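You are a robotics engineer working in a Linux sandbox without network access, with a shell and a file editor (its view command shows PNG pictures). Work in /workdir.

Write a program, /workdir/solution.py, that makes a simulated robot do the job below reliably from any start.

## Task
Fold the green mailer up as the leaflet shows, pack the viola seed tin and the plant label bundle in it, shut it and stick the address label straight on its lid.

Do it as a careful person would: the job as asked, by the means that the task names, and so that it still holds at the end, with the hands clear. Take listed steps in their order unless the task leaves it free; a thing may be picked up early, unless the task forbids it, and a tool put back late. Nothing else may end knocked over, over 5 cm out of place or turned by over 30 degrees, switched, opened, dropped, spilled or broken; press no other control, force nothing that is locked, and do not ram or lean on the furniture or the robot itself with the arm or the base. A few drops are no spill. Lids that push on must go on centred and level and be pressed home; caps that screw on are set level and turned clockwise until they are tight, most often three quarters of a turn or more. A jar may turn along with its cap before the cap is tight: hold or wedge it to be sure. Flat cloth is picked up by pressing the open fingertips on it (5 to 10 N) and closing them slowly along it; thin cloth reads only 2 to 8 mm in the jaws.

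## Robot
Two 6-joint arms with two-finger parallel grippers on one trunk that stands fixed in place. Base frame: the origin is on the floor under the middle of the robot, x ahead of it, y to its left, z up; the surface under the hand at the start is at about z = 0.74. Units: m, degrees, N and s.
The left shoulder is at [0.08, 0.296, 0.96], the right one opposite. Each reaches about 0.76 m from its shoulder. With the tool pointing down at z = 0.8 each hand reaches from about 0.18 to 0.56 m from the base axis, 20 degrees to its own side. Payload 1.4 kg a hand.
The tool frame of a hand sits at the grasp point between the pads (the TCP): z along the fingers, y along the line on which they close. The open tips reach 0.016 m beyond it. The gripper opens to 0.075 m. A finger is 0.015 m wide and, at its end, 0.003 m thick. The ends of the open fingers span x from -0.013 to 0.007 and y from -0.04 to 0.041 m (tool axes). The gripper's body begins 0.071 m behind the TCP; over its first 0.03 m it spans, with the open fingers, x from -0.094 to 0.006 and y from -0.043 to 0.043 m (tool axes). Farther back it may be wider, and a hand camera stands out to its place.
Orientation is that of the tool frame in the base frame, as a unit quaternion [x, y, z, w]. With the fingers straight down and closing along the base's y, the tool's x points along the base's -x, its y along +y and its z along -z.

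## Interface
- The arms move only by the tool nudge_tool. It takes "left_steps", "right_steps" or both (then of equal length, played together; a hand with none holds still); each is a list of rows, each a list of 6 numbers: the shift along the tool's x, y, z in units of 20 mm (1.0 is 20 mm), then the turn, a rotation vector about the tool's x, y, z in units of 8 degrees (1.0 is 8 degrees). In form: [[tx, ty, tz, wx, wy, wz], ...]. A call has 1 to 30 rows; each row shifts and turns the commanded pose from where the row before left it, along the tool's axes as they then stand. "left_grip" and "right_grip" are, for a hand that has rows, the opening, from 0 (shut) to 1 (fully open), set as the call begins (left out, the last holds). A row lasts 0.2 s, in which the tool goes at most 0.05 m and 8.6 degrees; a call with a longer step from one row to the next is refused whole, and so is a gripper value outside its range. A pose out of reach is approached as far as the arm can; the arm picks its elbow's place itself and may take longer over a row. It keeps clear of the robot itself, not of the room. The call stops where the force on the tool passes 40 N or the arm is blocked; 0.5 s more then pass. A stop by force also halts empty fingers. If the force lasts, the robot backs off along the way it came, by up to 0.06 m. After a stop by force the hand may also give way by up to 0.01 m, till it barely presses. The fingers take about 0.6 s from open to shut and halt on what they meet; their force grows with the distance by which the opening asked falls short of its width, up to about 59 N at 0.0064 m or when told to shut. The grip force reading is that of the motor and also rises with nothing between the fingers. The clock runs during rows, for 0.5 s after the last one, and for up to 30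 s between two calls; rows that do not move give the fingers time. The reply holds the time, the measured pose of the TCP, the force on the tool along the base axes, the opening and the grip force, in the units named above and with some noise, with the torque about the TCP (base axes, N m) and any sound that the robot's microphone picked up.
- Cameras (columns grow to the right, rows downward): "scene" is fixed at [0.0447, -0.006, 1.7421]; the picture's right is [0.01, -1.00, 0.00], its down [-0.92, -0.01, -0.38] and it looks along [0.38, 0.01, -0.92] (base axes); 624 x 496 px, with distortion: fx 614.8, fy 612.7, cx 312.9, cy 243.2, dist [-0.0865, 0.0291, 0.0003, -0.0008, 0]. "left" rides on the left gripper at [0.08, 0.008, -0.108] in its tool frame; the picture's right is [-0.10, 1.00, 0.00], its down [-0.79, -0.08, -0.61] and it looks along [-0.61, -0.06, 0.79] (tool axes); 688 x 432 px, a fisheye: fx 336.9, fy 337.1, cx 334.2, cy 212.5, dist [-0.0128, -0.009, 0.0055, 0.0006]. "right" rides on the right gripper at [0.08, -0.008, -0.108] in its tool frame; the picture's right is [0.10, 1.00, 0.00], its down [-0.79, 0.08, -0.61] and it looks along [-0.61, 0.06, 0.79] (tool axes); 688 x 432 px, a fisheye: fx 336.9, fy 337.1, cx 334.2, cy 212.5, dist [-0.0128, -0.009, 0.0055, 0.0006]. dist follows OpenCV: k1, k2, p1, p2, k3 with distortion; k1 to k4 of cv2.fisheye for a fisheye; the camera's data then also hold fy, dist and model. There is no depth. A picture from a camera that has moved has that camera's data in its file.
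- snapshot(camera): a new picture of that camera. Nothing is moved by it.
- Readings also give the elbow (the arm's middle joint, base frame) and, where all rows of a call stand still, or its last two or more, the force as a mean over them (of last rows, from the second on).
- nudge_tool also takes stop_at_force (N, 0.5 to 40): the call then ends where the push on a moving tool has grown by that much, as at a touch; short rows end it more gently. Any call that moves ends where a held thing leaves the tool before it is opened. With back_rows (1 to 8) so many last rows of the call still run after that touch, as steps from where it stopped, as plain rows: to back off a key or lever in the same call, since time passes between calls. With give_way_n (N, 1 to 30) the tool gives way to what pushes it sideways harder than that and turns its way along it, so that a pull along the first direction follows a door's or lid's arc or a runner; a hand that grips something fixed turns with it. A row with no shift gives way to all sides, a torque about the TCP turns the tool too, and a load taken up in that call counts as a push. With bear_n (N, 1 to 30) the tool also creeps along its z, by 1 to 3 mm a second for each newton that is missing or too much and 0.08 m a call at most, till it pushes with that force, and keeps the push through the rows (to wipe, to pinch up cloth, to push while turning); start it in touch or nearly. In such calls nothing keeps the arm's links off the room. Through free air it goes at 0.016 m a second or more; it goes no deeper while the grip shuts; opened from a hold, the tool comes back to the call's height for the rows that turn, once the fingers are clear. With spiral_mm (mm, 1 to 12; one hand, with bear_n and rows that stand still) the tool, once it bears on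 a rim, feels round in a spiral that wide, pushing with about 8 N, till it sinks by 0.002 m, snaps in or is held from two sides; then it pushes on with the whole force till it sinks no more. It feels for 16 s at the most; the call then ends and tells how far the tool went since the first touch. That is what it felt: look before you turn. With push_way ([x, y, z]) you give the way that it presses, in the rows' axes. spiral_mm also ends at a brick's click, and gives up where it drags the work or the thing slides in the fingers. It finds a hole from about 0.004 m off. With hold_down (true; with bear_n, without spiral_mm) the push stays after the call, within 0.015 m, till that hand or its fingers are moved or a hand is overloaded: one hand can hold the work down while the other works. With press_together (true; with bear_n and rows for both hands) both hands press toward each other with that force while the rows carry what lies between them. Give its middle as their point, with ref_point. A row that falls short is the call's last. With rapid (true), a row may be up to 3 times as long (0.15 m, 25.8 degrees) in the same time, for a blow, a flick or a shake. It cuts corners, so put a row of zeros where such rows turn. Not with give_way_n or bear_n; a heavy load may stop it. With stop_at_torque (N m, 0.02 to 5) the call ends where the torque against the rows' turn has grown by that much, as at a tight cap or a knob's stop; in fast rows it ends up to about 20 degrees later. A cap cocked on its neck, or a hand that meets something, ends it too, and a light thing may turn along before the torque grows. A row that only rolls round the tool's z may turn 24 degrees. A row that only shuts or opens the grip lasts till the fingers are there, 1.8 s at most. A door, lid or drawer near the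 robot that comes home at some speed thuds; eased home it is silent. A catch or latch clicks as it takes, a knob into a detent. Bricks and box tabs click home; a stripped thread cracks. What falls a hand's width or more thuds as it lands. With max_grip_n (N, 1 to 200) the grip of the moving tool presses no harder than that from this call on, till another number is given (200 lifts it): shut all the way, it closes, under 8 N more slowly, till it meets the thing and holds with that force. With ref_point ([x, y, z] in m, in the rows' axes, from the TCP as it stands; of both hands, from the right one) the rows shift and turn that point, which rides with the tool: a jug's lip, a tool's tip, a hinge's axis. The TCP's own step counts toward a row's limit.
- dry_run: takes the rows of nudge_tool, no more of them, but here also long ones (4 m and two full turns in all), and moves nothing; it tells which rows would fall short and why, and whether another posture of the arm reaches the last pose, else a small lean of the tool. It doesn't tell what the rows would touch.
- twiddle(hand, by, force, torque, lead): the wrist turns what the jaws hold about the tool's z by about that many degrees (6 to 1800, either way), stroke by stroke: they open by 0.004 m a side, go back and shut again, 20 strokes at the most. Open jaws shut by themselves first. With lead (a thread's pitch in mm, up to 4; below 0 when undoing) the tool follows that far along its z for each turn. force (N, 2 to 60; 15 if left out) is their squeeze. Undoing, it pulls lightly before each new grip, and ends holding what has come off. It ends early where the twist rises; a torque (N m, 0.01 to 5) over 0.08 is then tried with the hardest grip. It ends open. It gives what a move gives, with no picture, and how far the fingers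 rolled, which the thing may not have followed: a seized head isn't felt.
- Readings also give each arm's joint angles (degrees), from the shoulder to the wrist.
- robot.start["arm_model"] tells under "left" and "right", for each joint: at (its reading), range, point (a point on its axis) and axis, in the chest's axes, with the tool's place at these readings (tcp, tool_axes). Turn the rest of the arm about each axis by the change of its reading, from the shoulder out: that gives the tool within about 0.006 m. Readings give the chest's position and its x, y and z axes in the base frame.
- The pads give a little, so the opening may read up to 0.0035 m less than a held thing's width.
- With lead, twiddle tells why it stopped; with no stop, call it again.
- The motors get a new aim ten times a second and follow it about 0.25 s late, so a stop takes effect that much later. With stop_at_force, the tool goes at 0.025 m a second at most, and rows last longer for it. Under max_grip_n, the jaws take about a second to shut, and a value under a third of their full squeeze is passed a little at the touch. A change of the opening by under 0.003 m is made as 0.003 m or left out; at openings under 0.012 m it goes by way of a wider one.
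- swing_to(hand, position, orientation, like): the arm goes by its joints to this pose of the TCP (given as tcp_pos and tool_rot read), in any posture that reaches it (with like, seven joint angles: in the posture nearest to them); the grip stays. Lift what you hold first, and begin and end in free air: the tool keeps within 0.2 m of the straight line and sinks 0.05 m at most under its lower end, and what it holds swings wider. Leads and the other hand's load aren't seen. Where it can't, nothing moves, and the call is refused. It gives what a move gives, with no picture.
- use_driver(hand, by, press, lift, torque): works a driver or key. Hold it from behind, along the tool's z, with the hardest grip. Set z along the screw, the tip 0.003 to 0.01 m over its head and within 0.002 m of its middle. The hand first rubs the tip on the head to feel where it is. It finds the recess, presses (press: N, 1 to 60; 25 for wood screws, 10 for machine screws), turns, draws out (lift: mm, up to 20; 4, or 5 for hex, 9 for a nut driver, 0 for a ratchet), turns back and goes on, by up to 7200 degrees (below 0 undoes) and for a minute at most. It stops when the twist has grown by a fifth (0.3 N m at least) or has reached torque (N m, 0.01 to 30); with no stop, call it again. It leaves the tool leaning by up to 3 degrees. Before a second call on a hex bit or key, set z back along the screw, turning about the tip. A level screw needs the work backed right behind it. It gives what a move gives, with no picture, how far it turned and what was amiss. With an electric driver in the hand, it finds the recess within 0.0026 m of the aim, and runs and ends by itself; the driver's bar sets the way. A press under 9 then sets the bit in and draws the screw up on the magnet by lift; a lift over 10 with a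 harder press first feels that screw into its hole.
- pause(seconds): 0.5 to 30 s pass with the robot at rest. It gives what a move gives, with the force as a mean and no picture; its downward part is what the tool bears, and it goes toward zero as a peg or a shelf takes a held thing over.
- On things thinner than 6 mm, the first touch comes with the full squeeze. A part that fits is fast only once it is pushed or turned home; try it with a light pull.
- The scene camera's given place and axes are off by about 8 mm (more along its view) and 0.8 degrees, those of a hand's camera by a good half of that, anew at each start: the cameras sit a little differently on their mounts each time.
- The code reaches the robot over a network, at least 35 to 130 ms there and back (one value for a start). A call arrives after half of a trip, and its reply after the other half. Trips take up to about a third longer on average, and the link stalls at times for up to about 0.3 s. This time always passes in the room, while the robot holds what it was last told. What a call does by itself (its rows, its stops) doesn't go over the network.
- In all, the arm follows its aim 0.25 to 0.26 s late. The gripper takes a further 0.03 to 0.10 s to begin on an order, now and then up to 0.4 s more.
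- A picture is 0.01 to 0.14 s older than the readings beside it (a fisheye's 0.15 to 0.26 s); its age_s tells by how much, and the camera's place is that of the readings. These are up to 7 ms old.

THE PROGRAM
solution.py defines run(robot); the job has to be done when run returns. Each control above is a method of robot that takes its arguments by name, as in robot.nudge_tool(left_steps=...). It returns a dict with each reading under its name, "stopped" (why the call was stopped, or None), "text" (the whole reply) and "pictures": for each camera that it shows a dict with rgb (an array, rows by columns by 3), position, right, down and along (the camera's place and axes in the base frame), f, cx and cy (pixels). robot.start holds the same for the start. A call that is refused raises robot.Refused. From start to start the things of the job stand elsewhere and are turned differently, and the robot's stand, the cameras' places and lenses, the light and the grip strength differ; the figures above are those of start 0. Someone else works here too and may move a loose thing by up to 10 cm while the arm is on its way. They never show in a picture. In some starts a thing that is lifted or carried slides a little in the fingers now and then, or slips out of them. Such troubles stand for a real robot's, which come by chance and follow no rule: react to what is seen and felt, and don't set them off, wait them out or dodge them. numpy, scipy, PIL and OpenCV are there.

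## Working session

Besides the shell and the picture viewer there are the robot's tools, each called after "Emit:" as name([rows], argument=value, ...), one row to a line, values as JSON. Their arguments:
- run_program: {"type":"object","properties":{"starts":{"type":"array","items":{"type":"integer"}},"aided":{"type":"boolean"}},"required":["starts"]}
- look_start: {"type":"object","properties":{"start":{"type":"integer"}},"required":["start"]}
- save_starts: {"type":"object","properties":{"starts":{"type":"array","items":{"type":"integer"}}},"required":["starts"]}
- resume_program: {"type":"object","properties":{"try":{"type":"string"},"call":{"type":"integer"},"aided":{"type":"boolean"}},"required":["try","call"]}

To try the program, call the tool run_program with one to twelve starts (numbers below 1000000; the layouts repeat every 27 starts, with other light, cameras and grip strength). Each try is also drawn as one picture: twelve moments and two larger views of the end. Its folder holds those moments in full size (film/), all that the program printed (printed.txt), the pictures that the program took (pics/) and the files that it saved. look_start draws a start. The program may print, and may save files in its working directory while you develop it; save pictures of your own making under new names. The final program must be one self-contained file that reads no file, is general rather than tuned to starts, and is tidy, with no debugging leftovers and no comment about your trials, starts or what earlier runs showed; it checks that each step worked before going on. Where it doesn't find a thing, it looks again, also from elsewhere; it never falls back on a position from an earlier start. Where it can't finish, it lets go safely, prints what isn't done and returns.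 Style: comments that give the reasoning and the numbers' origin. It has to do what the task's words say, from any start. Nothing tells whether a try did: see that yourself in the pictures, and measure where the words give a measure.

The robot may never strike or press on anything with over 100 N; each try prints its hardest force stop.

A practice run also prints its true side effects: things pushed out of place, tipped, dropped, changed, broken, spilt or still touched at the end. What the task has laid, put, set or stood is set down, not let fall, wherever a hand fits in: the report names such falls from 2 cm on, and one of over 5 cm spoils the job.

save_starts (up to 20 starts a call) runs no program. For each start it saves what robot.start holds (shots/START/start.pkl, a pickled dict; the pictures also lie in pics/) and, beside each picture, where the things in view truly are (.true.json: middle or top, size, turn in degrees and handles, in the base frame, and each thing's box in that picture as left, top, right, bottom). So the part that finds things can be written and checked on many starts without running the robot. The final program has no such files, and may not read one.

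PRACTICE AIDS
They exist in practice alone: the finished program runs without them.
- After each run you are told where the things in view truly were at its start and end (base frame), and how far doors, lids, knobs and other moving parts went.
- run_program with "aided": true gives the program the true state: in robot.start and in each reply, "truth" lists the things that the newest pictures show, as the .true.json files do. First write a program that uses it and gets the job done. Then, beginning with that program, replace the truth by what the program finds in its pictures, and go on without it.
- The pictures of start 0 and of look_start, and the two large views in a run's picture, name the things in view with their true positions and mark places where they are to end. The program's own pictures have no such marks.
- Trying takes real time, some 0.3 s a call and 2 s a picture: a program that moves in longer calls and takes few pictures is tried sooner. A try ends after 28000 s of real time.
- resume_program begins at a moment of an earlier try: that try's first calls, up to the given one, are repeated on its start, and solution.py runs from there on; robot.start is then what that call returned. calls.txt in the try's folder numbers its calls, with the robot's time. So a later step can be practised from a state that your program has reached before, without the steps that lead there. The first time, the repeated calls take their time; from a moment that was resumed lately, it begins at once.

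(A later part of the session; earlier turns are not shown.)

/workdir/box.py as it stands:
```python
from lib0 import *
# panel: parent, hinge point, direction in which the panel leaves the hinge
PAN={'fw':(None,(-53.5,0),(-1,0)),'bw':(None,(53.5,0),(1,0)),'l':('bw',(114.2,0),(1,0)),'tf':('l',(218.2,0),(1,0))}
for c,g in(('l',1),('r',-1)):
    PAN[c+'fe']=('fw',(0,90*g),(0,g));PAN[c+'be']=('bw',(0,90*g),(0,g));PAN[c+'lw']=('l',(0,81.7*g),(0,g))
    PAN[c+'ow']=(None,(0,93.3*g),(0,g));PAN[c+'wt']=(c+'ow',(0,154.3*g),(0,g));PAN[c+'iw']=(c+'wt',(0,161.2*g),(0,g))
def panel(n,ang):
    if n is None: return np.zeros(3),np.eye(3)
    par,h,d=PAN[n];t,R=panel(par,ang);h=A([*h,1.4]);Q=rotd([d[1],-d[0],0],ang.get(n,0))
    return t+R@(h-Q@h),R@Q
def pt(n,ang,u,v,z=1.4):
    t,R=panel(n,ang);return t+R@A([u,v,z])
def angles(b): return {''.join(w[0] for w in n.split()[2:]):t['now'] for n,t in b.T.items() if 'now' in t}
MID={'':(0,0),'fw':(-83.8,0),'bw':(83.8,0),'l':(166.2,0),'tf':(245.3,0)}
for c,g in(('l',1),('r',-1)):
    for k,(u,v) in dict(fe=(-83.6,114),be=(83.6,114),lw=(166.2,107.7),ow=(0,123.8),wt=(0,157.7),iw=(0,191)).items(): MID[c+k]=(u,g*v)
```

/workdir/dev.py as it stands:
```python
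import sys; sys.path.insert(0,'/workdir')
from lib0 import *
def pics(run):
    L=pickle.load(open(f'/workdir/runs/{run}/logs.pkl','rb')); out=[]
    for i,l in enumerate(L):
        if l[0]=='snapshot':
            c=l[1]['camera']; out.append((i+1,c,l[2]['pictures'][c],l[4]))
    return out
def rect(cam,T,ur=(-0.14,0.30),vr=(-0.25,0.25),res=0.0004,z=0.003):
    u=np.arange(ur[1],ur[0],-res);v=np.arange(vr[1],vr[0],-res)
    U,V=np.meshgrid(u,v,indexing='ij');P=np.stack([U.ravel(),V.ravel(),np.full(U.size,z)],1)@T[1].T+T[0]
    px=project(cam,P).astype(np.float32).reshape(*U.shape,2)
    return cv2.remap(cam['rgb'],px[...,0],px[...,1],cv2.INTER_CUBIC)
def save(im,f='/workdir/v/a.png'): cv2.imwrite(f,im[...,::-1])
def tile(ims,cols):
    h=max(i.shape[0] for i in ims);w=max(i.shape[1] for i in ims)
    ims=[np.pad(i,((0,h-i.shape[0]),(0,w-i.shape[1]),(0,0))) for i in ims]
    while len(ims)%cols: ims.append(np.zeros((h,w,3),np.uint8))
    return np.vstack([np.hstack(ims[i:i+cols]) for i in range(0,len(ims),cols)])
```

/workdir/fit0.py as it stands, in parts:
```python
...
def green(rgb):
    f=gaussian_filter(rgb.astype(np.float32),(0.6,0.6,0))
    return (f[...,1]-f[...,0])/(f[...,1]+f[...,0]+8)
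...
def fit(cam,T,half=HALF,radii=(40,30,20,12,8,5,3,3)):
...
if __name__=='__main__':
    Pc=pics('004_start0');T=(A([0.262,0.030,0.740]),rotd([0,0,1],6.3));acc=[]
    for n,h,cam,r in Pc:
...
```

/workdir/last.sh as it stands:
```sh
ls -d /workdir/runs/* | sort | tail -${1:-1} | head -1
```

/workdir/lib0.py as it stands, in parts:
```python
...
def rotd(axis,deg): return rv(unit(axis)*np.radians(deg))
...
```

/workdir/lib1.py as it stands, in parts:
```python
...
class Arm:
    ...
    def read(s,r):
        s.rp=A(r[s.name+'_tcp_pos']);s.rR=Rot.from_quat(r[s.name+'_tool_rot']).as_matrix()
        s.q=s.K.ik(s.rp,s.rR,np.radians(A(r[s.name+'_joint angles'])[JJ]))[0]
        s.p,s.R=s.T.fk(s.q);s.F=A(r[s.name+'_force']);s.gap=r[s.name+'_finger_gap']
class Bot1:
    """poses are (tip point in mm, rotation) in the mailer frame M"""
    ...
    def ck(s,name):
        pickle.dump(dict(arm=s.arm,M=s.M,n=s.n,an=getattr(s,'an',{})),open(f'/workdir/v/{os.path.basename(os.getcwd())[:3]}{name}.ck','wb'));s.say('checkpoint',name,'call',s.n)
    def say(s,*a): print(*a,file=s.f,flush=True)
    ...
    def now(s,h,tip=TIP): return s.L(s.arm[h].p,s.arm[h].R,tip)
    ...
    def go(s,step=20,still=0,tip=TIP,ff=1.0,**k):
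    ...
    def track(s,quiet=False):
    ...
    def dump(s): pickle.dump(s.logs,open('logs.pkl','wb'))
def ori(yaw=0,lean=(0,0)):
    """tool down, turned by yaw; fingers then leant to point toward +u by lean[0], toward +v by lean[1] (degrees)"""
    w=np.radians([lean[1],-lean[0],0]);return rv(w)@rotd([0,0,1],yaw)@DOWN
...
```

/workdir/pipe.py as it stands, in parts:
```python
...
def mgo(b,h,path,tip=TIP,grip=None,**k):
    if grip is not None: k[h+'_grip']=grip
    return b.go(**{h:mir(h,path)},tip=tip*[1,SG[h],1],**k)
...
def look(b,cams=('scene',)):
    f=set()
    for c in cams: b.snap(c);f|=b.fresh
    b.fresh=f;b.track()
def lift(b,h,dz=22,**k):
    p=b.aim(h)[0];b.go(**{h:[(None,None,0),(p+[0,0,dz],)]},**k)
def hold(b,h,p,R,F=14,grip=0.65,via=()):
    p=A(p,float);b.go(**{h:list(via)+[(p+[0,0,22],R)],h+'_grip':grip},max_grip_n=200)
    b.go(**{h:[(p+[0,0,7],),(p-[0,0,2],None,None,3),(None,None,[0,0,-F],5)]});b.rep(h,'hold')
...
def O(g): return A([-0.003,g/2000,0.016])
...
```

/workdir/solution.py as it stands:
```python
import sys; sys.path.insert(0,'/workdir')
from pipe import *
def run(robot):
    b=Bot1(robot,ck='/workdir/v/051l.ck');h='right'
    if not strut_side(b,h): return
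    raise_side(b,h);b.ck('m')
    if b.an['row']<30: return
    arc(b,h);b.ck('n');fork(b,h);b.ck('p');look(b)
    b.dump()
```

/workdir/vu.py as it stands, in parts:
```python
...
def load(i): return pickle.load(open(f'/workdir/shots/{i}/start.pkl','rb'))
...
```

Emit:
resume_program(try="051_start18", call=133, aided=true)

```text
start 18: the program ran to its end; ended at 403 s after 23 calls; force stops 1, the hardest at 40 N; side effects: sp box right side is still touched; sp box right inner is still touched; picture: runs/052_start18/film.png
truly, at the start (base frame, m): green mailer middle [0.361, 0.026, 0.741], turned -80.0 degrees; viola seed tin middle [0.336, 0.333, 0.748], turned -84.0 degrees; green mailer inside top [0.365, 0.027, 0.743], turned -80.0 degrees; plant label bundle middle [0.573, 0.271, 0.748], turned 88.0 degrees; address label middle [0.583, -0.3, 0.815], turned -84.0 degrees; green mailer left inner wall middle [0.327, 0.214, 0.741], turned to 0.0 degrees (shut 90.0, open 0.0); green mailer left wall top middle [0.333, 0.182, 0.741], turned to 0.0 degrees (shut 90.0, open 0.0); green mailer left outer wall middle [0.339, 0.148, 0.741], turned to -0.0 degrees (shut 90.0, open 0.0); green mailer left front ear middle [0.259, 0.123, 0.741], turned to -0.0 degrees (shut 90.0, open 0.0); green mailer left back ear middle [0.422, 0.152, 0.741], turned to 0.0 degrees (shut 90.0, open 0.0); green mailer right front ear middle [0.3, -0.1, 0.741], turned to -0.0 degrees (shut 90.0, open 0.0); green mailer front wall middle [0.278, 0.011, 0.741], turned to 0.0 degrees (shut 90.0, open 0.0); green mailer right outer wall middle [0.383, -0.096, 0.741], turned to -0.0 degrees (shut 90.0, open 0.0); green mailer right wall top middle [0.389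, -0.129, 0.741], turned to 0.0 degrees (shut 90.0, open 0.0); green mailer right inner wall middle [0.395, -0.162, 0.741], turned to 0.0 degrees (shut 90.0, open 0.0); green mailer left lid wing middle [0.506, 0.158, 0.741], turned to 0.0 degrees (shut 90.0, open 0.0)
truly, at the end (base frame, m): green mailer middle [0.4, 0.005, 0.741], turned -90.0 degrees; viola seed tin middle [0.336, 0.333, 0.748], turned -84.0 degrees; plant label bundle middle [0.573, 0.271, 0.748], turned 88.0 degrees; address label middle [0.583, -0.3, 0.815], turned -84.0 degrees; green mailer right inner wall middle [0.401, -0.072, 0.774], turned to 63.5 degrees (shut 90.0, open 0.0); green mailer right outer wall middle [0.401, -0.089, 0.772], turned to 89.0 degrees (shut 90.0, open 0.0); green mailer right front ear middle [0.37, -0.085, 0.772], turned to 89.4 degrees (shut 90.0, open 0.0); green mailer right wall top middle [0.401, -0.086, 0.802], turned to 97.4 degrees (shut 90.0, open 0.0); green mailer right back ear middle [0.433, -0.085, 0.772], turned to 89.6 degrees (shut 90.0, open 0.0); green mailer left front ear middle [0.369, 0.095, 0.772], turned to 88.9 degrees (shut 90.0, open 0.0); green mailer front wall middle [0.346, 0.005, 0.772], turned to 87.5 degrees (shut 90.0, open 0.0); green mailer left back ear middle [0.432, 0.094, 0.772], turned to 92.5 degrees (shut 90.0, open 0.0); green mailer back wall middle [0.456, 0.005, 0.772], turned to 85.8 degrees (shut 90.0, open 0.0); green mailer left outer wall middle [0.4, 0.129, 0.742], turned to 0.2 degrees (shut 90.0, open 0.0); green mailer right lid wing middle [0.458, -0.099, 0.855], turned to -0.6 degrees (shut 90.0, open 0.0); green mailer lid middle [0.458, 0.005, 0.854], turned to 5.1 degrees (shut 90.0, open 0.0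)
truly, parts that move: green mailer left inner wall turns from 90 (shut) to 0 (open) degrees: 0 at the start, 0 to 0.1 on the way, 0.1 at the end; green mailer left wall top turns from 90 (shut) to 0 (open) degrees: 0 at the start, -0.1 to 0 on the way, -0.1 at the end; green mailer left outer wall turns from 90 (shut) to 0 (open) degrees: -0 at the start, -0 to 0.8 on the way, 0.2 at the end; green mailer left front ear turns from 90 (shut) to 0 (open) degrees: -0 at the start, -0 to 93.3 on the way, 88.9 at the end; green mailer left back ear turns from 90 (shut) to 0 (open) degrees: 0 at the start, 0 to 92.6 on the way, 92.5 at the end; green mailer right front ear turns from 90 (shut) to 0 (open) degrees: -0 at the start, -0 to 99.4 on the way, 89.4 at the end; green mailer front wall turns from 90 (shut) to 0 (open) degrees: 0 at the start, 0 to 92.6 on the way, 87.5 at the end; green mailer right outer wall turns from 90 (shut) to 0 (open) degrees: -0 at the start, -0 to 90.4 on the way, 89 at the end
```

```bash
cd /workdir; cat $(sh last.sh)/log.txt
```

```text
136 edge R p [ -11.9 -216.3   -1.7] err [-5.9  2.7  0.7] rot [ 0.2  0.9 -0.3] F [-3.7 -7.7  6.7] gap 0.0751
    strut bw=87 fw=88 l=6 lbe=93 lfe=92 llw=-2 rbe=97 rfe=99 riw=7 rwt=20 | d [0. 0.] -0.0 tilt 0
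   track [396.7   7.   -0.5] res 3.1 bw=87 fw=88 l=6 lbe=93 lfe=92 llw~-2 rbe=97 rfe=99 riw=7 rwt=20
140 under R p [  -4.1 -202.1    5.2] err [-4.1  0.9 -2.8] rot [ 0.   0.6 -0.3] F [0.2 0.3 0.3] gap 0.0377
     bw=87 fw=88 l=6 lbe=93 lfe=92 llw=-2 rbe=97 rfe=99 riw=7 rwt=20 | d [ 0. -0.] -0.0 tilt 0
143  R p [ -4.1 -94.  103.1] err [-4.1 -1.4 -4.9] rot [-1.   0.4  0.4] F [-2.5 -3.1 -1.2] gap 0.0024
     bw=86 fw=88 l=5 lbe=93 lfe=92 llw=-2 rbe=97 rfe=99 row=84 rwt=10 | d [ 2. -1.] 0.9 tilt 0
   track [398.1   6.4   0.1] res 3.2 bw=86 fw=88 l=5 lbe=93 lfe=92 llw~-2 rbe=97 rfe=99 riw=6 row~40 rwt=16
checkpoint m call 146
    arc bw=86 fw=88 l=5 lbe=92 lfe=92 llw=-2 rbe=97 rfe=99 riw=23 row=89 rwt=87 | d [-0. -0.] 0.1 tilt 0
checkpoint n call 148
36 [ -2. -79.  48.] [87.0, 89.7, 28.8, 85.7, 87.7] 0.036 1.0
24 [ -3. -82.  48.] [90.3, 98.5, 34.4, 85.9, 87.7] 0.0241 1.6
24 down [ -2. -81.  42.] [90.4, 98.7, 44.8, 85.9, 87.7] 0.0241 1.8
24 down [ -0. -81.  25.] [90.4, 98.7, 59.3, 86.0, 87.7] 0.0241 1.5
shut [  1. -83.  26.] [89.6, 98.1, 61.8, 86.0, 87.6] 0.0228 3.7
down [  0. -83.  19.] [89.6, 98.2, 61.8, 86.0, 87.6] 0.0238 10.5
  ! 155 the left forearm leant on something, up to 5 N
  ! 155 stopped in row 2 (left hand): the force on the tool passed its limit at 40 N (the readings are from after the stop); the commanded pose is now the measured one
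    abort bw=86 fw=88 l=5 lbe=92 lfe=89 llw=-2 rbe=90 rfe=89 riw=64 row=89 rwt=97 | d [ 2. -1.] 0.2 tilt 0
```

```bash
cd /workdir; python - <<'E'
from dev import *
L=pickle.load(open('runs/052_start18/logs.pkl','rb'))
for l in L[-8:-1]:
    r=l[2];print(len(l[1].get('right_steps',[])),r['left_force'],r['left_tcp_pos'],r['right_force'],r['right_tcp_pos'],r['right_finger_gap'],r['left_finger_gap'])
print(L[-2][2]['text'][-900:])
im=cv2.imread('runs/052_start18/film.png');cv2.imwrite('v/a.png',im[600:])
E
```

```text
4 [-3.2, -0.4, 20.6] [0.3937, 0.0415, 0.7579] [1.0, -1.1, 0.2] [0.382, -0.0748, 0.8056] 0.036 0.0415
4 [-3.5, 0.3, 20.5] [0.3938, 0.0415, 0.7579] [-1.6, -2.3, 3.1] [0.3817, -0.0755, 0.805] 0.0241 0.0415
4 [-3.6, -0.2, 20.3] [0.3938, 0.0415, 0.7579] [-1.8, -2.7, 5.0] [0.3828, -0.0722, 0.7981] 0.0241 0.0415
4 [-4.3, 0.1, 20.6] [0.3938, 0.0415, 0.7579] [0.0, 0.9, 4.3] [0.3841, -0.0724, 0.7815] 0.0241 0.0415
11 [-4.1, 0.0, 21.0] [0.3939, 0.0415, 0.7579] [-0.9, -1.9, 0.1] [0.3852, -0.0738, 0.7822] 0.0228 0.0415
5 [-1.8, -0.2, 20.3] [0.394, 0.0417, 0.7578] [-3.3, -2.3, 20.9] [0.3844, -0.0737, 0.7751] 0.0238 0.0415
5 [-0.1, 0.0, 0.6] [0.3985, 0.0396, 0.762] [-1.4, 0.1, -0.7] [0.387, -0.0745, 0.7712] 0.0262 0.0415
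0.6]
left_wrist_torque: [-0.04, -0.01, 0.0]
left_finger_gap: 0.0415
left_grip_force: 0.0
left_joint angles: [42.1, 34.4, 0.0, 119.7, -5.4, 111.1, 39.3]
left_elbow: [0.1849, 0.187, 1.1781]
right_tcp_pos: [0.387, -0.0745, 0.7712]
right_tool_rot: [0.029, 0.961, 0.038, 0.271]
right_force: [-1.4, 0.1, -0.7]
right_wrist_torque: [0.05, -0.04, -0.05]
right_finger_gap: 0.0262
right_grip_force: 1.9
right_joint angles: [37.4, 29.2, 0.0, 123.4, -0.6, 105.8, 36.9]
right_elbow: [0.1778, -0.2099, 1.191]
right joints allow a turn about the tool's z of: [80.0, 0.0]
the left forearm leant on something, up to 5 N
chest position: [-0.0, -0.0001, 0.96]
chest axes: [[1.0, 0.0, 0.0], [0.0, 1.0, 0.0], [0.0, 0.0, 1.0]]
stops so far: 1, the hardest at 40 N
stopped in row 2 (left hand): the force on the tool passed its limit at 40 N (the readings are from after the stop); the commanded pose is now the measured one
```

View /workdir/v/a.png

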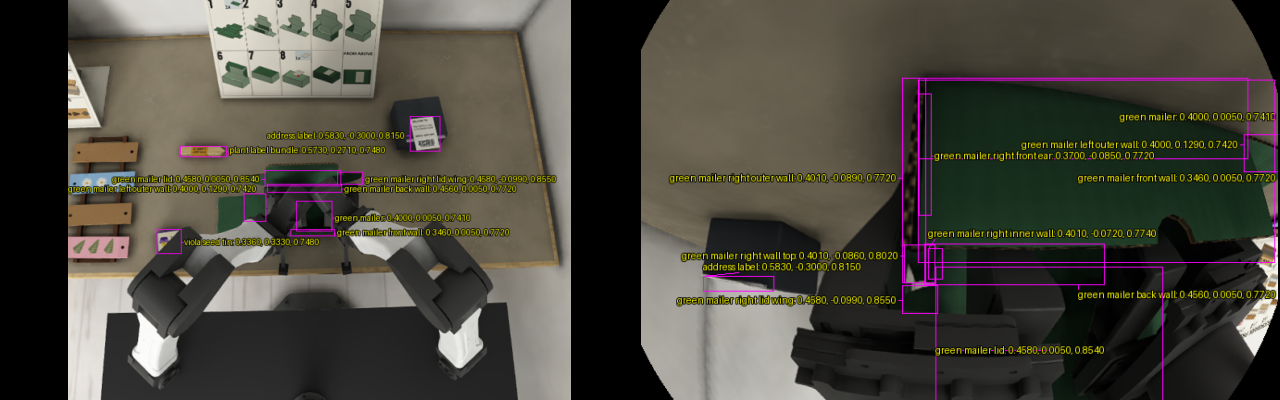

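```bash
cd /workdir; cat > exp/e42.py <<'E'
import sys; sys.path.insert(0,'/workdir')
from pipe import *
def fork(b,h):
    c=h[0]
    def st(t): b.track(True);b.say(t,np.round(b.now(h)[0]),[round(float(b.an[k]),1) for k in(c+'ow',c+'wt',c+'iw','bw','fw',c+'fe',c+'be')],b.arm[h].gap,b.r[h+'_grip_force'],b.arm[h].F,b.arm[OTH[h]].F)
    mgo(b,h,[([0,94,48],ori(0,(31,-20)),[0,-1,-3],3)],O(36),grip=36/75,still=1)
    mgo(b,h,[([0,95,22],ori(0,(31,-6)),[0,-1,-2],4),([0,95,14],ori(0,(31,0)),0,2)],O(36),still=1);st('36 down')
    for g in (28,22,16,10):
        mgo(b,h,[([0,95,14],None,0,2)],O(g),grip=g/75,still=2);st(g)
    mgo(b,h,[(None,)],grip=0,still=4);st('shut')
    mgo(b,h,[(None,)],grip=0.3,still=3);st('open')
    mgo(b,h,[([-15,90,90],)]);st('out')
def run(robot):
    b=Bot1(robot,ck='/workdir/v/052n.ck');h='right'
    fork(b,h);b.ck('p');look(b)
    b.dump()
E
cp exp/e42.py solution.py
```

```text
(no output)
```

Emit:
resume_program(try="052_start18", call=148, aided=true)

```text
start 18: the program ran to its end; ended at 396 s after 3 calls; force stops 1, the hardest at 40 N; side effects: sp box right side is still touched; sp box right inner is still touched; picture: runs/053_start18/film.png
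truly, at the start (base frame, m): green mailer middle [0.361, 0.026, 0.741], turned -80.0 degrees; viola seed tin middle [0.336, 0.333, 0.748], turned -84.0 degrees; green mailer inside top [0.365, 0.027, 0.743], turned -80.0 degrees; plant label bundle middle [0.573, 0.271, 0.748], turned 88.0 degrees; address label middle [0.583, -0.3, 0.815], turned -84.0 degrees; green mailer left inner wall middle [0.327, 0.214, 0.741], turned to 0.0 degrees (shut 90.0, open 0.0); green mailer left wall top middle [0.333, 0.182, 0.741], turned to 0.0 degrees (shut 90.0, open 0.0); green mailer left outer wall middle [0.339, 0.148, 0.741], turned to -0.0 degrees (shut 90.0, open 0.0); green mailer left front ear middle [0.259, 0.123, 0.741], turned to -0.0 degrees (shut 90.0, open 0.0); green mailer left back ear middle [0.422, 0.152, 0.741], turned to 0.0 degrees (shut 90.0, open 0.0); green mailer right front ear middle [0.3, -0.1, 0.741], turned to -0.0 degrees (shut 90.0, open 0.0); green mailer front wall middle [0.278, 0.011, 0.741], turned to 0.0 degrees (shut 90.0, open 0.0); green mailer right outer wall middle [0.383, -0.096, 0.741], turned to -0.0 degrees (shut 90.0, open 0.0); green mailer right wall top middle [0.389, -0.129, 0.741], turned to 0.0 degrees (shut 90.0, open 0.0); green mailer right inner wall middle [0.395, -0.162, 0.741], turned to 0.0 degrees (shut 90.0, open 0.0); green mailer left lid wing middle [0.506, 0.158, 0.741], turned to 0.0 degrees (shut 90.0, open 0.0)
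truly, at the end (base frame, m): green mailer middle [0.4, 0.007, 0.741], turned -90.0 degrees; viola seed tin middle [0.336, 0.333, 0.748], turned -84.0 degrees; plant label bundle middle [0.573, 0.271, 0.748], turned 88.0 degrees; address label middle [0.583, -0.3, 0.815], turned -84.0 degrees; green mailer right inner wall middle [0.4, -0.063, 0.776], turned to 48.8 degrees (shut 90.0, open 0.0); green mailer right outer wall middle [0.401, -0.087, 0.772], turned to 90.2 degrees (shut 90.0, open 0.0); green mailer right front ear middle [0.369, -0.082, 0.772], turned to 93.0 degrees (shut 90.0, open 0.0); green mailer right wall top middle [0.401, -0.083, 0.802], turned to 98.3 degrees (shut 90.0, open 0.0); green mailer left front ear middle [0.369, 0.096, 0.772], turned to 91.6 degrees (shut 90.0, open 0.0); green mailer front wall middle [0.345, 0.006, 0.772], turned to 87.6 degrees (shut 90.0, open 0.0); green mailer back wall middle [0.456, 0.007, 0.772], turned to 86.0 degrees (shut 90.0, open 0.0); green mailer left outer wall middle [0.4, 0.131, 0.742], turned to 0.4 degrees (shut 90.0, open 0.0); green mailer right lid wing middle [0.457, -0.097, 0.855], turned to -0.6 degrees (shut 90.0, open 0.0); green mailer lid middle [0.457, 0.007, 0.854], turned to 5.3 degrees (shut 90.0, open 0.0); green mailer left wall top middle [0.4, 0.165, 0.742], turned to -0.1 degrees (shut 90.0, open 0.0); green mailer left lid wing middle [0.457, 0.111, 0.855], turned to -1.5 degrees (shut 90.0, open 0.0)
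truly, parts that move: green mailer left inner wall turns from 90 (shut) to 0 (open) degrees: 0 at the start, 0 to 0.1 on the way, 0.1 at the end; green mailer left wall top turns from 90 (shut) to 0 (open) degrees: 0 at the start, -0.1 to 0 on the way, -0.1 at the end; green mailer left outer wall turns from 90 (shut) to 0 (open) degrees: -0 at the start, -0 to 0.6 on the way, 0.4 at the end; green mailer left front ear turns from 90 (shut) to 0 (open) degrees: -0 at the start, -0 to 91.6 on the way, 91.6 at the end; green mailer left back ear turns from 90 (shut) to 0 (open) degrees: 0 at the start, 0 to 92.6 on the way, 92.5 at the end; green mailer right front ear turns from 90 (shut) to 0 (open) degrees: -0 at the start, -0 to 99.4 on the way, 93 at the end; green mailer front wall turns from 90 (shut) to 0 (open) degrees: 0 at the start, 0 to 87.6 on the way, 87.6 at the end; green mailer right outer wall turns from 90 (shut) to 0 (open) degrees: -0 at the start, -0 to 90.2 on the way, 90.2 at the end
```

```bash
cd /workdir; cat $(sh last.sh)/log.txt
```

```text
  ! 150 the left forearm leant on something, up to 11 N
  ! 150 stopped in row 7 (left hand): the force on the tool passed its limit at 40 N (the readings are from after the stop) (forearm on the other arm); the commanded pose is now the measured one
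    abort bw=86 fw=88 l=5 lbe=92 lfe=92 llw=-2 rbe=90 rfe=93 riw=49 row=90 rwt=98 | d [2. 1.] 0.1 tilt 0
```

```bash
cd /workdir; python - <<'E'
s=open('exp/e42.py').read()
s=s.replace("    fork(b,h);b.ck('p')","    lift(b,'left');b.go(left=[([-25,40,90],),([-25,130,90],)]);hold(b,'left',[0,130,3],ori(0,(32,-12)),12,0.55)\n    fork(b,h);b.ck('p')")
open('exp/e42.py','w').write(s)
E
cp exp/e42.py solution.py
```

```text
(no output)
```

Emit:
resume_program(try="052_start18", call=148, aided=true)

```text
start 18: the program ran to its end; ended at 419 s after 17 calls; force stops 0; side effects: sp box left side is still touched; picture: runs/054_start18/film.png
truly, at the start (base frame, m): green mailer middle [0.361, 0.026, 0.741], turned -80.0 degrees; viola seed tin middle [0.336, 0.333, 0.748], turned -84.0 degrees; green mailer inside top [0.365, 0.027, 0.743], turned -80.0 degrees; plant label bundle middle [0.573, 0.271, 0.748], turned 88.0 degrees; address label middle [0.583, -0.3, 0.815], turned -84.0 degrees; green mailer left inner wall middle [0.327, 0.214, 0.741], turned to 0.0 degrees (shut 90.0, open 0.0); green mailer left wall top middle [0.333, 0.182, 0.741], turned to 0.0 degrees (shut 90.0, open 0.0); green mailer left outer wall middle [0.339, 0.148, 0.741], turned to -0.0 degrees (shut 90.0, open 0.0); green mailer left front ear middle [0.259, 0.123, 0.741], turned to -0.0 degrees (shut 90.0, open 0.0); green mailer left back ear middle [0.422, 0.152, 0.741], turned to 0.0 degrees (shut 90.0, open 0.0); green mailer right front ear middle [0.3, -0.1, 0.741], turned to -0.0 degrees (shut 90.0, open 0.0); green mailer front wall middle [0.278, 0.011, 0.741], turned to 0.0 degrees (shut 90.0, open 0.0); green mailer right outer wall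 middle [0.383, -0.096, 0.741], turned to -0.0 degrees (shut 90.0, open 0.0); green mailer right wall top middle [0.389, -0.129, 0.741], turned to 0.0 degrees (shut 90.0, open 0.0); green mailer right inner wall middle [0.395, -0.162, 0.741], turned to 0.0 degrees (shut 90.0, open 0.0); green mailer left lid wing middle [0.506, 0.158, 0.741], turned to 0.0 degrees (shut 90.0, open 0.0)
truly, at the end (base frame, m): green mailer middle [0.401, 0.006, 0.742], turned -91.0 degrees; viola seed tin middle [0.336, 0.333, 0.748], turned -84.0 degrees; green mailer inside top [0.405, 0.006, 0.743], turned -91.0 degrees; plant label bundle middle [0.573, 0.271, 0.748], turned 88.0 degrees; address label middle [0.583, -0.3, 0.815], turned -84.0 degrees; green mailer left outer wall middle [0.402, 0.13, 0.741], turned to -0.1 degrees (shut 90.0, open 0.0); green mailer left wall top middle [0.403, 0.164, 0.741], turned to 1.2 degrees (shut 90.0, open 0.0); green mailer left front ear middle [0.37, 0.096, 0.772], turned to 91.6 degrees (shut 90.0, open 0.0); green mailer right wall top middle [0.4, -0.084, 0.804], turned to 69.6 degrees (shut 90.0, open 0.0); green mailer left back ear middle [0.434, 0.095, 0.772], turned to 92.5 degrees (shut 90.0, open 0.0); green mailer left inner wall middle [0.403, 0.197, 0.742], turned to 0.1 degrees (shut 90.0, open 0.0); green mailer right front ear middle [0.368, -0.084, 0.772], turned to 89.5 degrees (shut 90.0, open 0.0); green mailer right inner wall middle [0.4, -0.08, 0.775], turned to 108.8 degrees (shut 90.0, open 0.0); green mailer right outer wall middle [0.4, -0.087, 0.772], turned to 89.8 degrees (shut 90.0, open 0.0); green mailer right lid wing middle [0.457, -0.099, 0.855], turned to -0.6 degrees (shut 90.0, open 0.0); green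 mailer front wall middle [0.346, 0.007, 0.772], turned to 86.5 degrees (shut 90.0, open 0.0)
truly, parts that move: green mailer left inner wall turns from 90 (shut) to 0 (open) degrees: 0 at the start, 0 to 0.1 on the way, 0.1 at the end; green mailer left wall top turns from 90 (shut) to 0 (open) degrees: 0 at the start, -0.1 to 1.5 on the way, 1.2 at the end; green mailer left outer wall turns from 90 (shut) to 0 (open) degrees: -0 at the start, -0.2 to 1 on the way, -0.1 at the end; green mailer left front ear turns from 90 (shut) to 0 (open) degrees: -0 at the start, -0 to 91.6 on the way, 91.6 at the end; green mailer left back ear turns from 90 (shut) to 0 (open) degrees: 0 at the start, 0 to 92.5 on the way, 92.5 at the end; green mailer right front ear turns from 90 (shut) to 0 (open) degrees: -0 at the start, -0 to 99.4 on the way, 89.5 at the end; green mailer front wall turns from 90 (shut) to 0 (open) degrees: 0 at the start, 0 to 87.6 on the way, 86.5 at the end; green mailer right outer wall turns from 90 (shut) to 0 (open) degrees: -0 at the start, -0 to 90.4 on the way, 89.8 at the end
```

```bash
cd /workdir; cat $(sh last.sh)/log.txt
```

```text
152 hold L p [ -3.  130.3   2.1] err [-3.   0.3  1.1] rot [ 0.4  0.1 -0.6] F [-7.7  0.7 27.8] gap 0.0411
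36 down [  3. -76.  17.] [90.4, 98.8, 51.4, 85.9, 87.5, 90.5, 89.9] 0.036 1.1 [-1.3 -0.4  1.6] [-7.   1.5 27.4]
28 [  5. -82.  17.] [90.0, 98.0, 61.5, 86.0, 87.5, 90.5, 89.5] 0.0269 4.9 [0.  0.6 1.6] [-7.5  2.7 27.9]
  ! 156 stopped in row 3 (right hand): the held thing left the tool; the commanded pose is now the measured one
22 [  4. -85.  19.] [89.3, 82.6, 84.0, 85.9, 87.4, 91.0, 90.7] 0.0204 8.8 [ 1.6 -0.3  0.6] [-7.1  0.9 29.9]
  ! 158 stopped in row 4 (right hand): the held thing left the tool; the commanded pose is now the measured one
16 [  1. -87.  18.] [89.6, 69.8, 106.3, 85.9, 86.7, 89.5, 89.5] 0.016 0.0 [ 0.6  0.6 -0.5] [-6.7  0.7 25.5]
  ! 160 stopped in row 4 (right hand): the held thing left the tool; the commanded pose is now the measured one
10 [  1. -90.  17.] [89.9, 69.3, 109.5, 85.7, 86.5, 89.5, 89.5] 0.0102 2.1 [ 0.4 -0.8 -0.6] [-3.1 -0.1 22.5]
shut [  1. -90.  17.] [90.0, 70.3, 109.8, 85.7, 86.5, 89.5, 89.5] 0.0085 45.0 [-0.3 -0.6 -0.6] [-3.6  0.4 23.6]
open [  2. -90.  17.] [89.8, 69.6, 108.8, 85.7, 86.5, 89.5, 89.5] 0.0224 0.1 [-1.  -0.1 -0.1] [-3.6 -0.5 22.5]
out [-15. -88.  90.] [89.8, 69.6, 108.8, 86.8, 86.5, 89.5, 89.5] 0.0224 0.0 [-0.1 -0.8 -1.2] [-4.  -0.3 23.9]
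checkpoint p call 164
   track [401.    6.5  -0.5] res 2.8 bw~87 fw~87 l~4 lbe=92 lfe=92 llw~-2 rbe=90 rfe=90 riw=109 row=90 rwt=70
```

```bash
cd /workdir; cat > exp/e43.py <<'E'
import sys; sys.path.insert(0,'/workdir')
from pipe import *
def run(robot):
    b=Bot1(robot,ck='/workdir/v/054p.ck');h='right';c='r'
    def st(t): b.track(True);b.say(t,np.round(b.now(h)[0],1),[round(float(b.an[k]),1) for k in(c+'ow',c+'wt',c+'iw','bw','fw',c+'fe',c+'be')],b.arm[h].gap,b.r[h+'_grip_force'],b.arm[h].F,b.arm[OTH[h]].F)
    look(b,('scene','right'))
    R=ori(0,(31,0))
    mgo(b,h,[([0,89,85],R)],grip=0,still=2);mgo(b,h,[([0,89,66],None,None,4)],still=1);st('over')
    for F in (5,10,15,20,26):
        mgo(b,h,[([0,89,63],None,[0,0,-F],3)],still=1);st(F)
    mgo(b,h,[(None,None,0,3),([-15,90,90],)]);st('out')
    look(b,('scene','right','left'))
    b.dump()
E
cp exp/e43.py solution.py
```

```text
(no output)
```

Emit:
resume_program(try="054_start18", call=164, aided=true)

```text
start 18: the program ran to its end; ended at 431 s after 13 calls; force stops 0; side effects: sp box left side is still touched; picture: runs/055_start18/film.png
truly, at the start (base frame, m): green mailer middle [0.361, 0.026, 0.741], turned -80.0 degrees; viola seed tin middle [0.336, 0.333, 0.748], turned -84.0 degrees; green mailer inside top [0.365, 0.027, 0.743], turned -80.0 degrees; plant label bundle middle [0.573, 0.271, 0.748], turned 88.0 degrees; address label middle [0.583, -0.3, 0.815], turned -84.0 degrees; green mailer left inner wall middle [0.327, 0.214, 0.741], turned to 0.0 degrees (shut 90.0, open 0.0); green mailer left wall top middle [0.333, 0.182, 0.741], turned to 0.0 degrees (shut 90.0, open 0.0); green mailer left outer wall middle [0.339, 0.148, 0.741], turned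 to -0.0 degrees (shut 90.0, open 0.0); green mailer left front ear middle [0.259, 0.123, 0.741], turned to -0.0 degrees (shut 90.0, open 0.0); green mailer left back ear middle [0.422, 0.152, 0.741], turned to 0.0 degrees (shut 90.0, open 0.0); green mailer right front ear middle [0.3, -0.1, 0.741], turned to -0.0 degrees (shut 90.0, open 0.0); green mailer front wall middle [0.278, 0.011, 0.741], turned to 0.0 degrees (shut 90.0, open 0.0); green mailer right outer wall middle [0.383, -0.096, 0.741], turned to -0.0 degrees (shut 90.0, open 0.0); green mailer right wall top middle [0.389, -0.129, 0.741], turned to 0.0 degrees (shut 90.0, open 0.0); green mailer right inner wall middle [0.395, -0.162, 0.741], turned to 0.0 degrees (shut 90.0, open 0.0); green mailer left lid wing middle [0.506, 0.158, 0.741], turned to 0.0 degrees (shut 90.0, open 0.0)
truly, at the end (base frame, m): green mailer middle [0.401, 0.006, 0.742], turned -91.0 degrees; viola seed tin middle [0.336, 0.333, 0.748], turned -84.0 degrees; green mailer inside top [0.405, 0.006, 0.743], turned -91.0 degrees; plant label bundle middle [0.573, 0.271, 0.748], turned 88.0 degrees; address label middle [0.583, -0.3, 0.815], turned -84.0 degrees; green mailer left outer wall middle [0.403, 0.13, 0.741], turned to -0.2 degrees (shut 90.0, open 0.0); green mailer left wall top middle [0.403, 0.164, 0.741], turned to 1.4 degrees (shut 90.0, open 0.0); green mailer right wall top middle [0.4, -0.084, 0.804], turned to 69.8 degrees (shut 90.0, open 0.0); green mailer left front ear middle [0.37, 0.096, 0.772], turned to 91.6 degrees (shut 90.0, open 0.0); green mailer left back ear middle [0.434, 0.095, 0.772], turned to 92.5 degrees (shut 90.0, open 0.0); green mailer left inner wall middle [0.403, 0.197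, 0.742], turned to 0.0 degrees (shut 90.0, open 0.0); green mailer right front ear middle [0.369, -0.084, 0.772], turned to 89.5 degrees (shut 90.0, open 0.0); green mailer right inner wall middle [0.4, -0.08, 0.775], turned to 108.2 degrees (shut 90.0, open 0.0); green mailer right outer wall middle [0.4, -0.087, 0.772], turned to 89.8 degrees (shut 90.0, open 0.0); green mailer right lid wing middle [0.458, -0.099, 0.855], turned to -0.6 degrees (shut 90.0, open 0.0); green mailer left lid wing middle [0.46, 0.11, 0.855], turned to -1.5 degrees (shut 90.0, open 0.0)
truly, parts that move: green mailer left inner wall turns from 90 (shut) to 0 (open) degrees: 0 at the start, 0 to 0.1 on the way, 0 at the end; green mailer left wall top turns from 90 (shut) to 0 (open) degrees: 0 at the start, -0.1 to 1.5 on the way, 1.4 at the end; green mailer left outer wall turns from 90 (shut) to 0 (open) degrees: -0 at the start, -0.2 to 1 on the way, -0.2 at the end; green mailer left front ear turns from 90 (shut) to 0 (open) degrees: -0 at the start, -0 to 91.6 on the way, 91.6 at the end; green mailer left back ear turns from 90 (shut) to 0 (open) degrees: 0 at the start, 0 to 92.5 on the way, 92.5 at the end; green mailer right front ear turns from 90 (shut) to 0 (open) degrees: -0 at the start, -0 to 99.4 on the way, 89.5 at the end; green mailer front wall turns from 90 (shut) to 0 (open) degrees: 0 at the start, 0 to 87.6 on the way, 86.5 at the end; green mailer right outer wall turns from 90 (shut) to 0 (open) degrees: -0 at the start, -0 to 90.4 on the way, 89.8 at the end
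```

```bash
cd /workdir; cat $(sh last.sh)/log.txt
```

```text
   track [401.1   6.5  -0.5] res 2.8 bw~87 fw=86 l~4 lbe=92 lfe=92 llw~-2 rbe=90 rfe=90 riw=109 row=90 rwt=70
over [ -2.  -88.4  67.8] [89.8, 69.8, 108.5, 86.5, 86.5, 89.5, 89.5] 0.0 44.5 [-0.5  0.7  4.8] [-4.2 -0.3 21.8]
5 [ -2.6 -88.2  66.2] [89.8, 69.9, 108.3, 86.5, 86.5, 89.5, 89.5] 0.0 44.8 [-2.6  0.3 12.4] [-4.  0. 22.]
10 [ -3.6 -88.1  64.9] [89.8, 70.1, 108.1, 86.5, 86.5, 89.5, 89.5] 0.0 44.5 [-3.3 -1.4 20. ] [-3.3 -0.1 21.5]
15 [ -5.  -88.9  62.5] [89.8, 70.3, 107.9, 86.5, 86.5, 89.5, 89.5] 0.0 44.6 [-4.2 -1.7 25.1] [-4.1  0.5 22.7]
20 [ -7.8 -90.9  57.5] [89.8, 70.4, 107.8, 86.7, 86.5, 89.5, 89.5] 0.0 44.7 [-3.8 -1.7 30.1] [-4.   0.1 22.7]
26 [ -9.  -92.1  55.8] [89.8, 70.6, 107.6, 86.7, 86.5, 89.5, 89.5] 0.0 45.4 [-5.5 -1.4 36. ] [-3.7  0.8 21.1]
out [-14.2 -91.6  89.4] [89.8, 69.8, 108.2, 86.8, 87.1, 89.5, 89.5] 0.0 44.4 [ 2.2  1.2 -0.6] [-5.8  0.6 25.5]
   track [401.1   6.2  -0.6] res 3.2 bw~87 fw~87 l~3 lbe=92 lfe=92 llw=-2 rbe~90 rfe=90 riw=108 row=90 rwt=70
```

```bash
cd /workdir; python - <<'E'
from dev import *
P=pics('055_start18')
ims=[(255*(k['rgb']/255.)**0.55).astype(np.uint8) for n,c,k,r in P if c!='scene'][1:]
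save(tile(ims,2))
E
```

```text
(no output)
```

View /workdir/v/a.png

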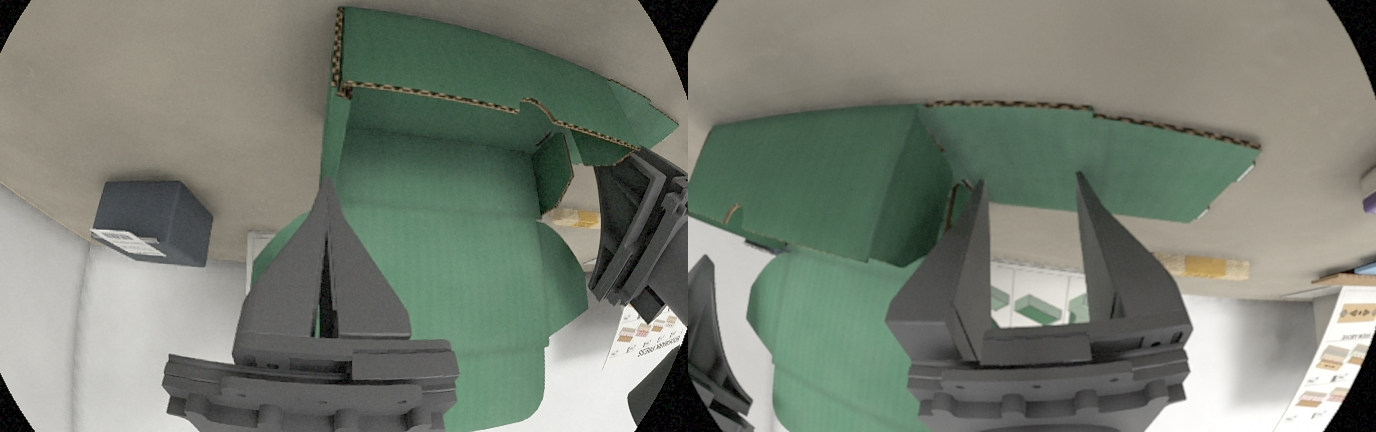

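```bash
cd /workdir; python - <<'E'
from fit0 import *
Pc=pics('004_start0');T=(A([0.262,0.030,0.740]),rotd([0,0,1],6.3));acc=[];acc2=[]
for n,h,cam,r in Pc:
    if h=='scene': continue
    c,x,k,e=fit(cam,T)
    for sg in(1,-1):
        for L,vr in((acc,(0.075,0.105)),(acc2,(0.205,0.235))):
            im=rect(c,T,ur=(-0.06,0.06),vr=vr if sg>0 else(-vr[1],-vr[0]),res=0.0001,z=0.0028)
            if sg<0: im=im[:,::-1]
            d=np.linalg.norm(c['position']-(T[0]+T[1]@[0,sg*np.mean(vr),0]))
            g=(green(im)>0.1).mean()
            if g>(0.6 if L is acc else 0.35) and im.sum(2).min()>0: L.append((d,im[:1200,:300]))
o=[]
for L in(acc,acc2):
    L.sort(key=lambda t:t[0]);print([round(d,2) for d,_ in L[:4]])
    for d,im in L[:3]:
        im=(255*(im/255.)**0.55).astype(np.uint8).transpose(1,0,2).copy()
        for k in range(0,300,50): cv2.line(im,(0,k),(25,k),(255,0,0));cv2.putText(im,str((105 if L is acc else 235)-k//10),(28,k+5),0,0.6,(255,0,0))
        o.append(cv2.resize(im,None,fx=0.55,fy=0.55))
save(tile([o[0],o[3],o[1],o[4],o[2],o[5]],2))
E
```

```text
[np.float64(0.23), np.float64(0.24), np.float64(0.25), np.float64(0.25)]
[np.float64(0.23), np.float64(0.24), np.float64(0.3), np.float64(0.31)]
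```

View /workdir/v/a.png

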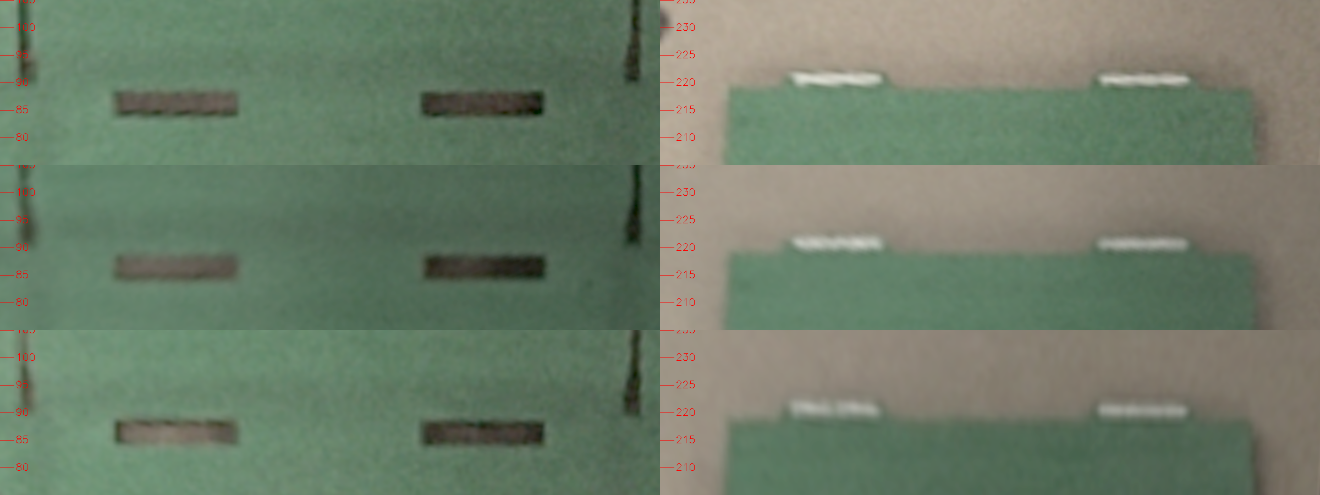

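```bash
cd /workdir; cat > exp/e44.py <<'E'
import sys; sys.path.insert(0,'/workdir')
from pipe import *
def run(robot):
    b=Bot1(robot,ck='/workdir/v/054p.ck');h='right';c='r'
    def st(t): b.track(True);b.say(t,np.round(b.now(h)[0],1),np.round(b.now('left')[0],1),[round(float(b.an[k]),1) for k in(c+'ow',c+'wt',c+'iw','bw','fw',c+'fe',c+'be')],b.arm[h].F,b.arm[OTH[h]].F)
    b.go(right=[([0,-110,95],ori(0,(25,32)))],right_grip=0)
    lift(b,'left');RL=ori(0,(28,-32))
    b.go(left=[([-15,130,90],),([-15,-10,80],RL),([0,-65,25],)],left_grip=0)
    b.go(right=[([0,-90,75],),([0,-89,66],None,None,3),([0,-89,63],None,[0,0,-6],3)],still=1);st('top')
    for F in (2,4,6):
        b.go(left=[([0,-84,15],None,[0,-F,0],3)],still=1);st(F)
    for F in (12,18,24):
        b.go(right=[([0,-89,63],None,[0,0,-F],3)],still=1);st(F)
    b.go(left=[(None,None,0,2),([-10,-30,50],)]);st('left out')
    b.go(right=[(None,None,0,3),([-15,-100,90],)]);st('out')
    look(b,('scene','left'));b.ck('q')
    b.dump()
E
cp exp/e44.py solution.py
```

```text
(no output)
```

Emit:
resume_program(try="054_start18", call=164, aided=true)

```text
start 18: the program ran to its end; ended at 441 s after 14 calls; force stops 0; side effects: none; picture: runs/056_start18/film.png
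truly, at the start (base frame, m): green mailer middle [0.361, 0.026, 0.741], turned -80.0 degrees; viola seed tin middle [0.336, 0.333, 0.748], turned -84.0 degrees; green mailer inside top [0.365, 0.027, 0.743], turned -80.0 degrees; plant label bundle middle [0.573, 0.271, 0.748], turned 88.0 degrees; address label middle [0.583, -0.3, 0.815], turned -84.0 degrees; green mailer left inner wall middle [0.327, 0.214, 0.741], turned to 0.0 degrees (shut 90.0, open 0.0); green mailer left wall top middle [0.333, 0.182, 0.741], turned to 0.0 degrees (shut 90.0, open 0.0); green mailer left outer wall middle [0.339, 0.148, 0.741], turned to -0.0 degrees (shut 90.0, open 0.0); green mailer left front ear middle [0.259, 0.123, 0.741], turned to -0.0 degrees (shut 90.0, open 0.0); green mailer left back ear middle [0.422, 0.152, 0.741], turned to 0.0 degrees (shut 90.0, open 0.0); green mailer right front ear middle [0.3, -0.1, 0.741], turned to -0.0 degrees (shut 90.0, open 0.0); green mailer front wall middle [0.278, 0.011, 0.741], turned to 0.0 degrees (shut 90.0, open 0.0); green mailer right outer wall middle [0.383, -0.096, 0.741], turned to -0.0 degrees (shut 90.0, open 0.0); green mailer right wall top middle [0.389, -0.129, 0.741], turned to 0.0 degrees (shut 90.0, open 0.0); green mailer right inner wall middle [0.395, -0.162, 0.741], turned to 0.0 degrees (shut 90.0, open 0.0); green mailer left lid wing middle [0.506, 0.158, 0.741], turned to 0.0 degrees (shut 90.0, open 0.0)
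truly, at the end (base frame, m): green mailer middle [0.402, 0.009, 0.741], turned -90.0 degrees; viola seed tin middle [0.336, 0.333, 0.748], turned -84.0 degrees; plant label bundle middle [0.573, 0.271, 0.748], turned 88.0 degrees; address label middle [0.583, -0.3, 0.815], turned -84.0 degrees; green mailer front wall middle [0.347, 0.009, 0.772], turned to 86.4 degrees (shut 90.0, open 0.0); green mailer right wall top middle [0.402, -0.081, 0.804], turned to 69.6 degrees (shut 90.0, open 0.0); green mailer right front ear middle [0.37, -0.081, 0.772], turned to 89.5 degrees (shut 90.0, open 0.0); green mailer right inner wall middle [0.402, -0.077, 0.775], turned to 108.7 degrees (shut 90.0, open 0.0); green mailer right outer wall middle [0.402, -0.084, 0.772], turned to 89.8 degrees (shut 90.0, open 0.0); green mailer right lid wing middle [0.459, -0.095, 0.855], turned to -0.6 degrees (shut 90.0, open 0.0); green mailer back wall middle [0.458, 0.009, 0.772], turned to 85.6 degrees (shut 90.0, open 0.0); green mailer lid middle [0.46, 0.009, 0.854], turned to 5.2 degrees (shut 90.0, open 0.0); green mailer left front ear middle [0.371, 0.099, 0.772], turned to 91.6 degrees (shut 90.0, open 0.0); green mailer left back ear middle [0.435, 0.098, 0.772], turned to 92.5 degrees (shut 90.0, open 0.0); green mailer left outer wall middle [0.403, 0.133, 0.742], turned to 0.0 degrees (shut 90.0, open 0.0); green mailer left lid wing middle [0.461, 0.113, 0.855], turned to -1.5 degrees (shut 90.0, open 0.0)
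truly, parts that move: green mailer left inner wall turns from 90 (shut) to 0 (open) degrees: 0 at the start, 0 to 0.1 on the way, 0.1 at the end; green mailer left wall top turns from 90 (shut) to 0 (open) degrees: 0 at the start, 0 to 1.2 on the way, 1.2 at the end; green mailer left outer wall turns from 90 (shut) to 0 (open) degrees: -0 at the start, -0.1 to -0 on the way, 0 at the end; green mailer left front ear turns from 90 (shut) to 0 (open) degrees: -0 at the start, -0 to 91.6 on the way, 91.6 at the end; green mailer left back ear turns from 90 (shut) to 0 (open) degrees: 0 at the start, 0 to 92.5 on the way, 92.5 at the end; green mailer right front ear turns from 90 (shut) to 0 (open) degrees: -0 at the start, -0 to 91 on the way, 89.5 at the end; green mailer front wall turns from 90 (shut) to 0 (open) degrees: 0 at the start, 0 to 86.5 on the way, 86.4 at the end; green mailer right outer wall turns from 90 (shut) to 0 (open) degrees: -0 at the start, -0 to 90.5 on the way, 89.8 at the end
```

```bash
cd /workdir; cat $(sh last.sh)/log.txt
```

```text
top [ -2.5 -91.1  64.6] [ -8.1 -63.8  13.7] [90.4, 68.9, 109.3, 85.7, 86.5, 90.7, 89.5] [-3.3 -3.9 13.1] [0.3 1.1 0.3]
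2 [ -2.4 -91.   64.6] [ -6.4 -85.9  11.5] [90.4, 68.7, 109.5, 85.7, 86.5, 90.7, 89.5] [-3.1 -2.7 12.4] [-0.5  1.9  0.4]
4 [ -2.5 -91.3  64.6] [ -6.6 -87.4  11.7] [90.4, 68.7, 109.5, 85.7, 86.5, 90.7, 89.5] [-3.5 -3.5 13.8] [-1.3  4.8  1. ]
6 [ -2.5 -91.4  64.6] [ -6.7 -88.   12.2] [90.4, 68.7, 109.6, 85.7, 86.5, 90.7, 89.5] [-1.4 -3.7 13.5] [ 0.5  6.2 -0.4]
12 [ -2.7 -91.8  62.6] [ -6.6 -88.   12.2] [90.5, 68.6, 109.7, 85.7, 86.5, 91.0, 89.5] [-6.7 -7.6 21.8] [1.1 6.3 1.1]
18 [ -5.6 -93.2  57.3] [ -6.5 -88.1  12.1] [90.5, 68.6, 109.7, 85.7, 86.5, 91.0, 89.5] [-6.1 -6.6 27.4] [-0.1  5.3  0.1]
24 [ -8.5 -95.1  54.1] [ -6.6 -88.1  12.1] [90.5, 68.6, 109.7, 85.7, 86.5, 90.9, 89.5] [-4.8 -6.  32. ] [ 0.   6.5 -0.2]
left out [ -8.5 -95.   54.1] [-15.  -25.9  42.1] [90.5, 68.9, 109.5, 85.7, 86.5, 91.0, 89.5] [-4.2 -6.  31. ] [ 2.1 -1.7 -1.6]
out [ -17.7 -100.4   91.3] [-15.7 -27.2  41.9] [89.8, 69.6, 108.7, 85.6, 86.4, 89.5, 89.5] [ 0.6  1.  -1.3] [ 0.1 -2.  -0.9]
   track [402.3   9.2  -0.3] res 3.8 bw=86 fw=86 l=5 lbe=92 lfe=92 llw=-2 rbe~90 rfe=90 riw=109 row=90 rwt=70
checkpoint q call 178
```

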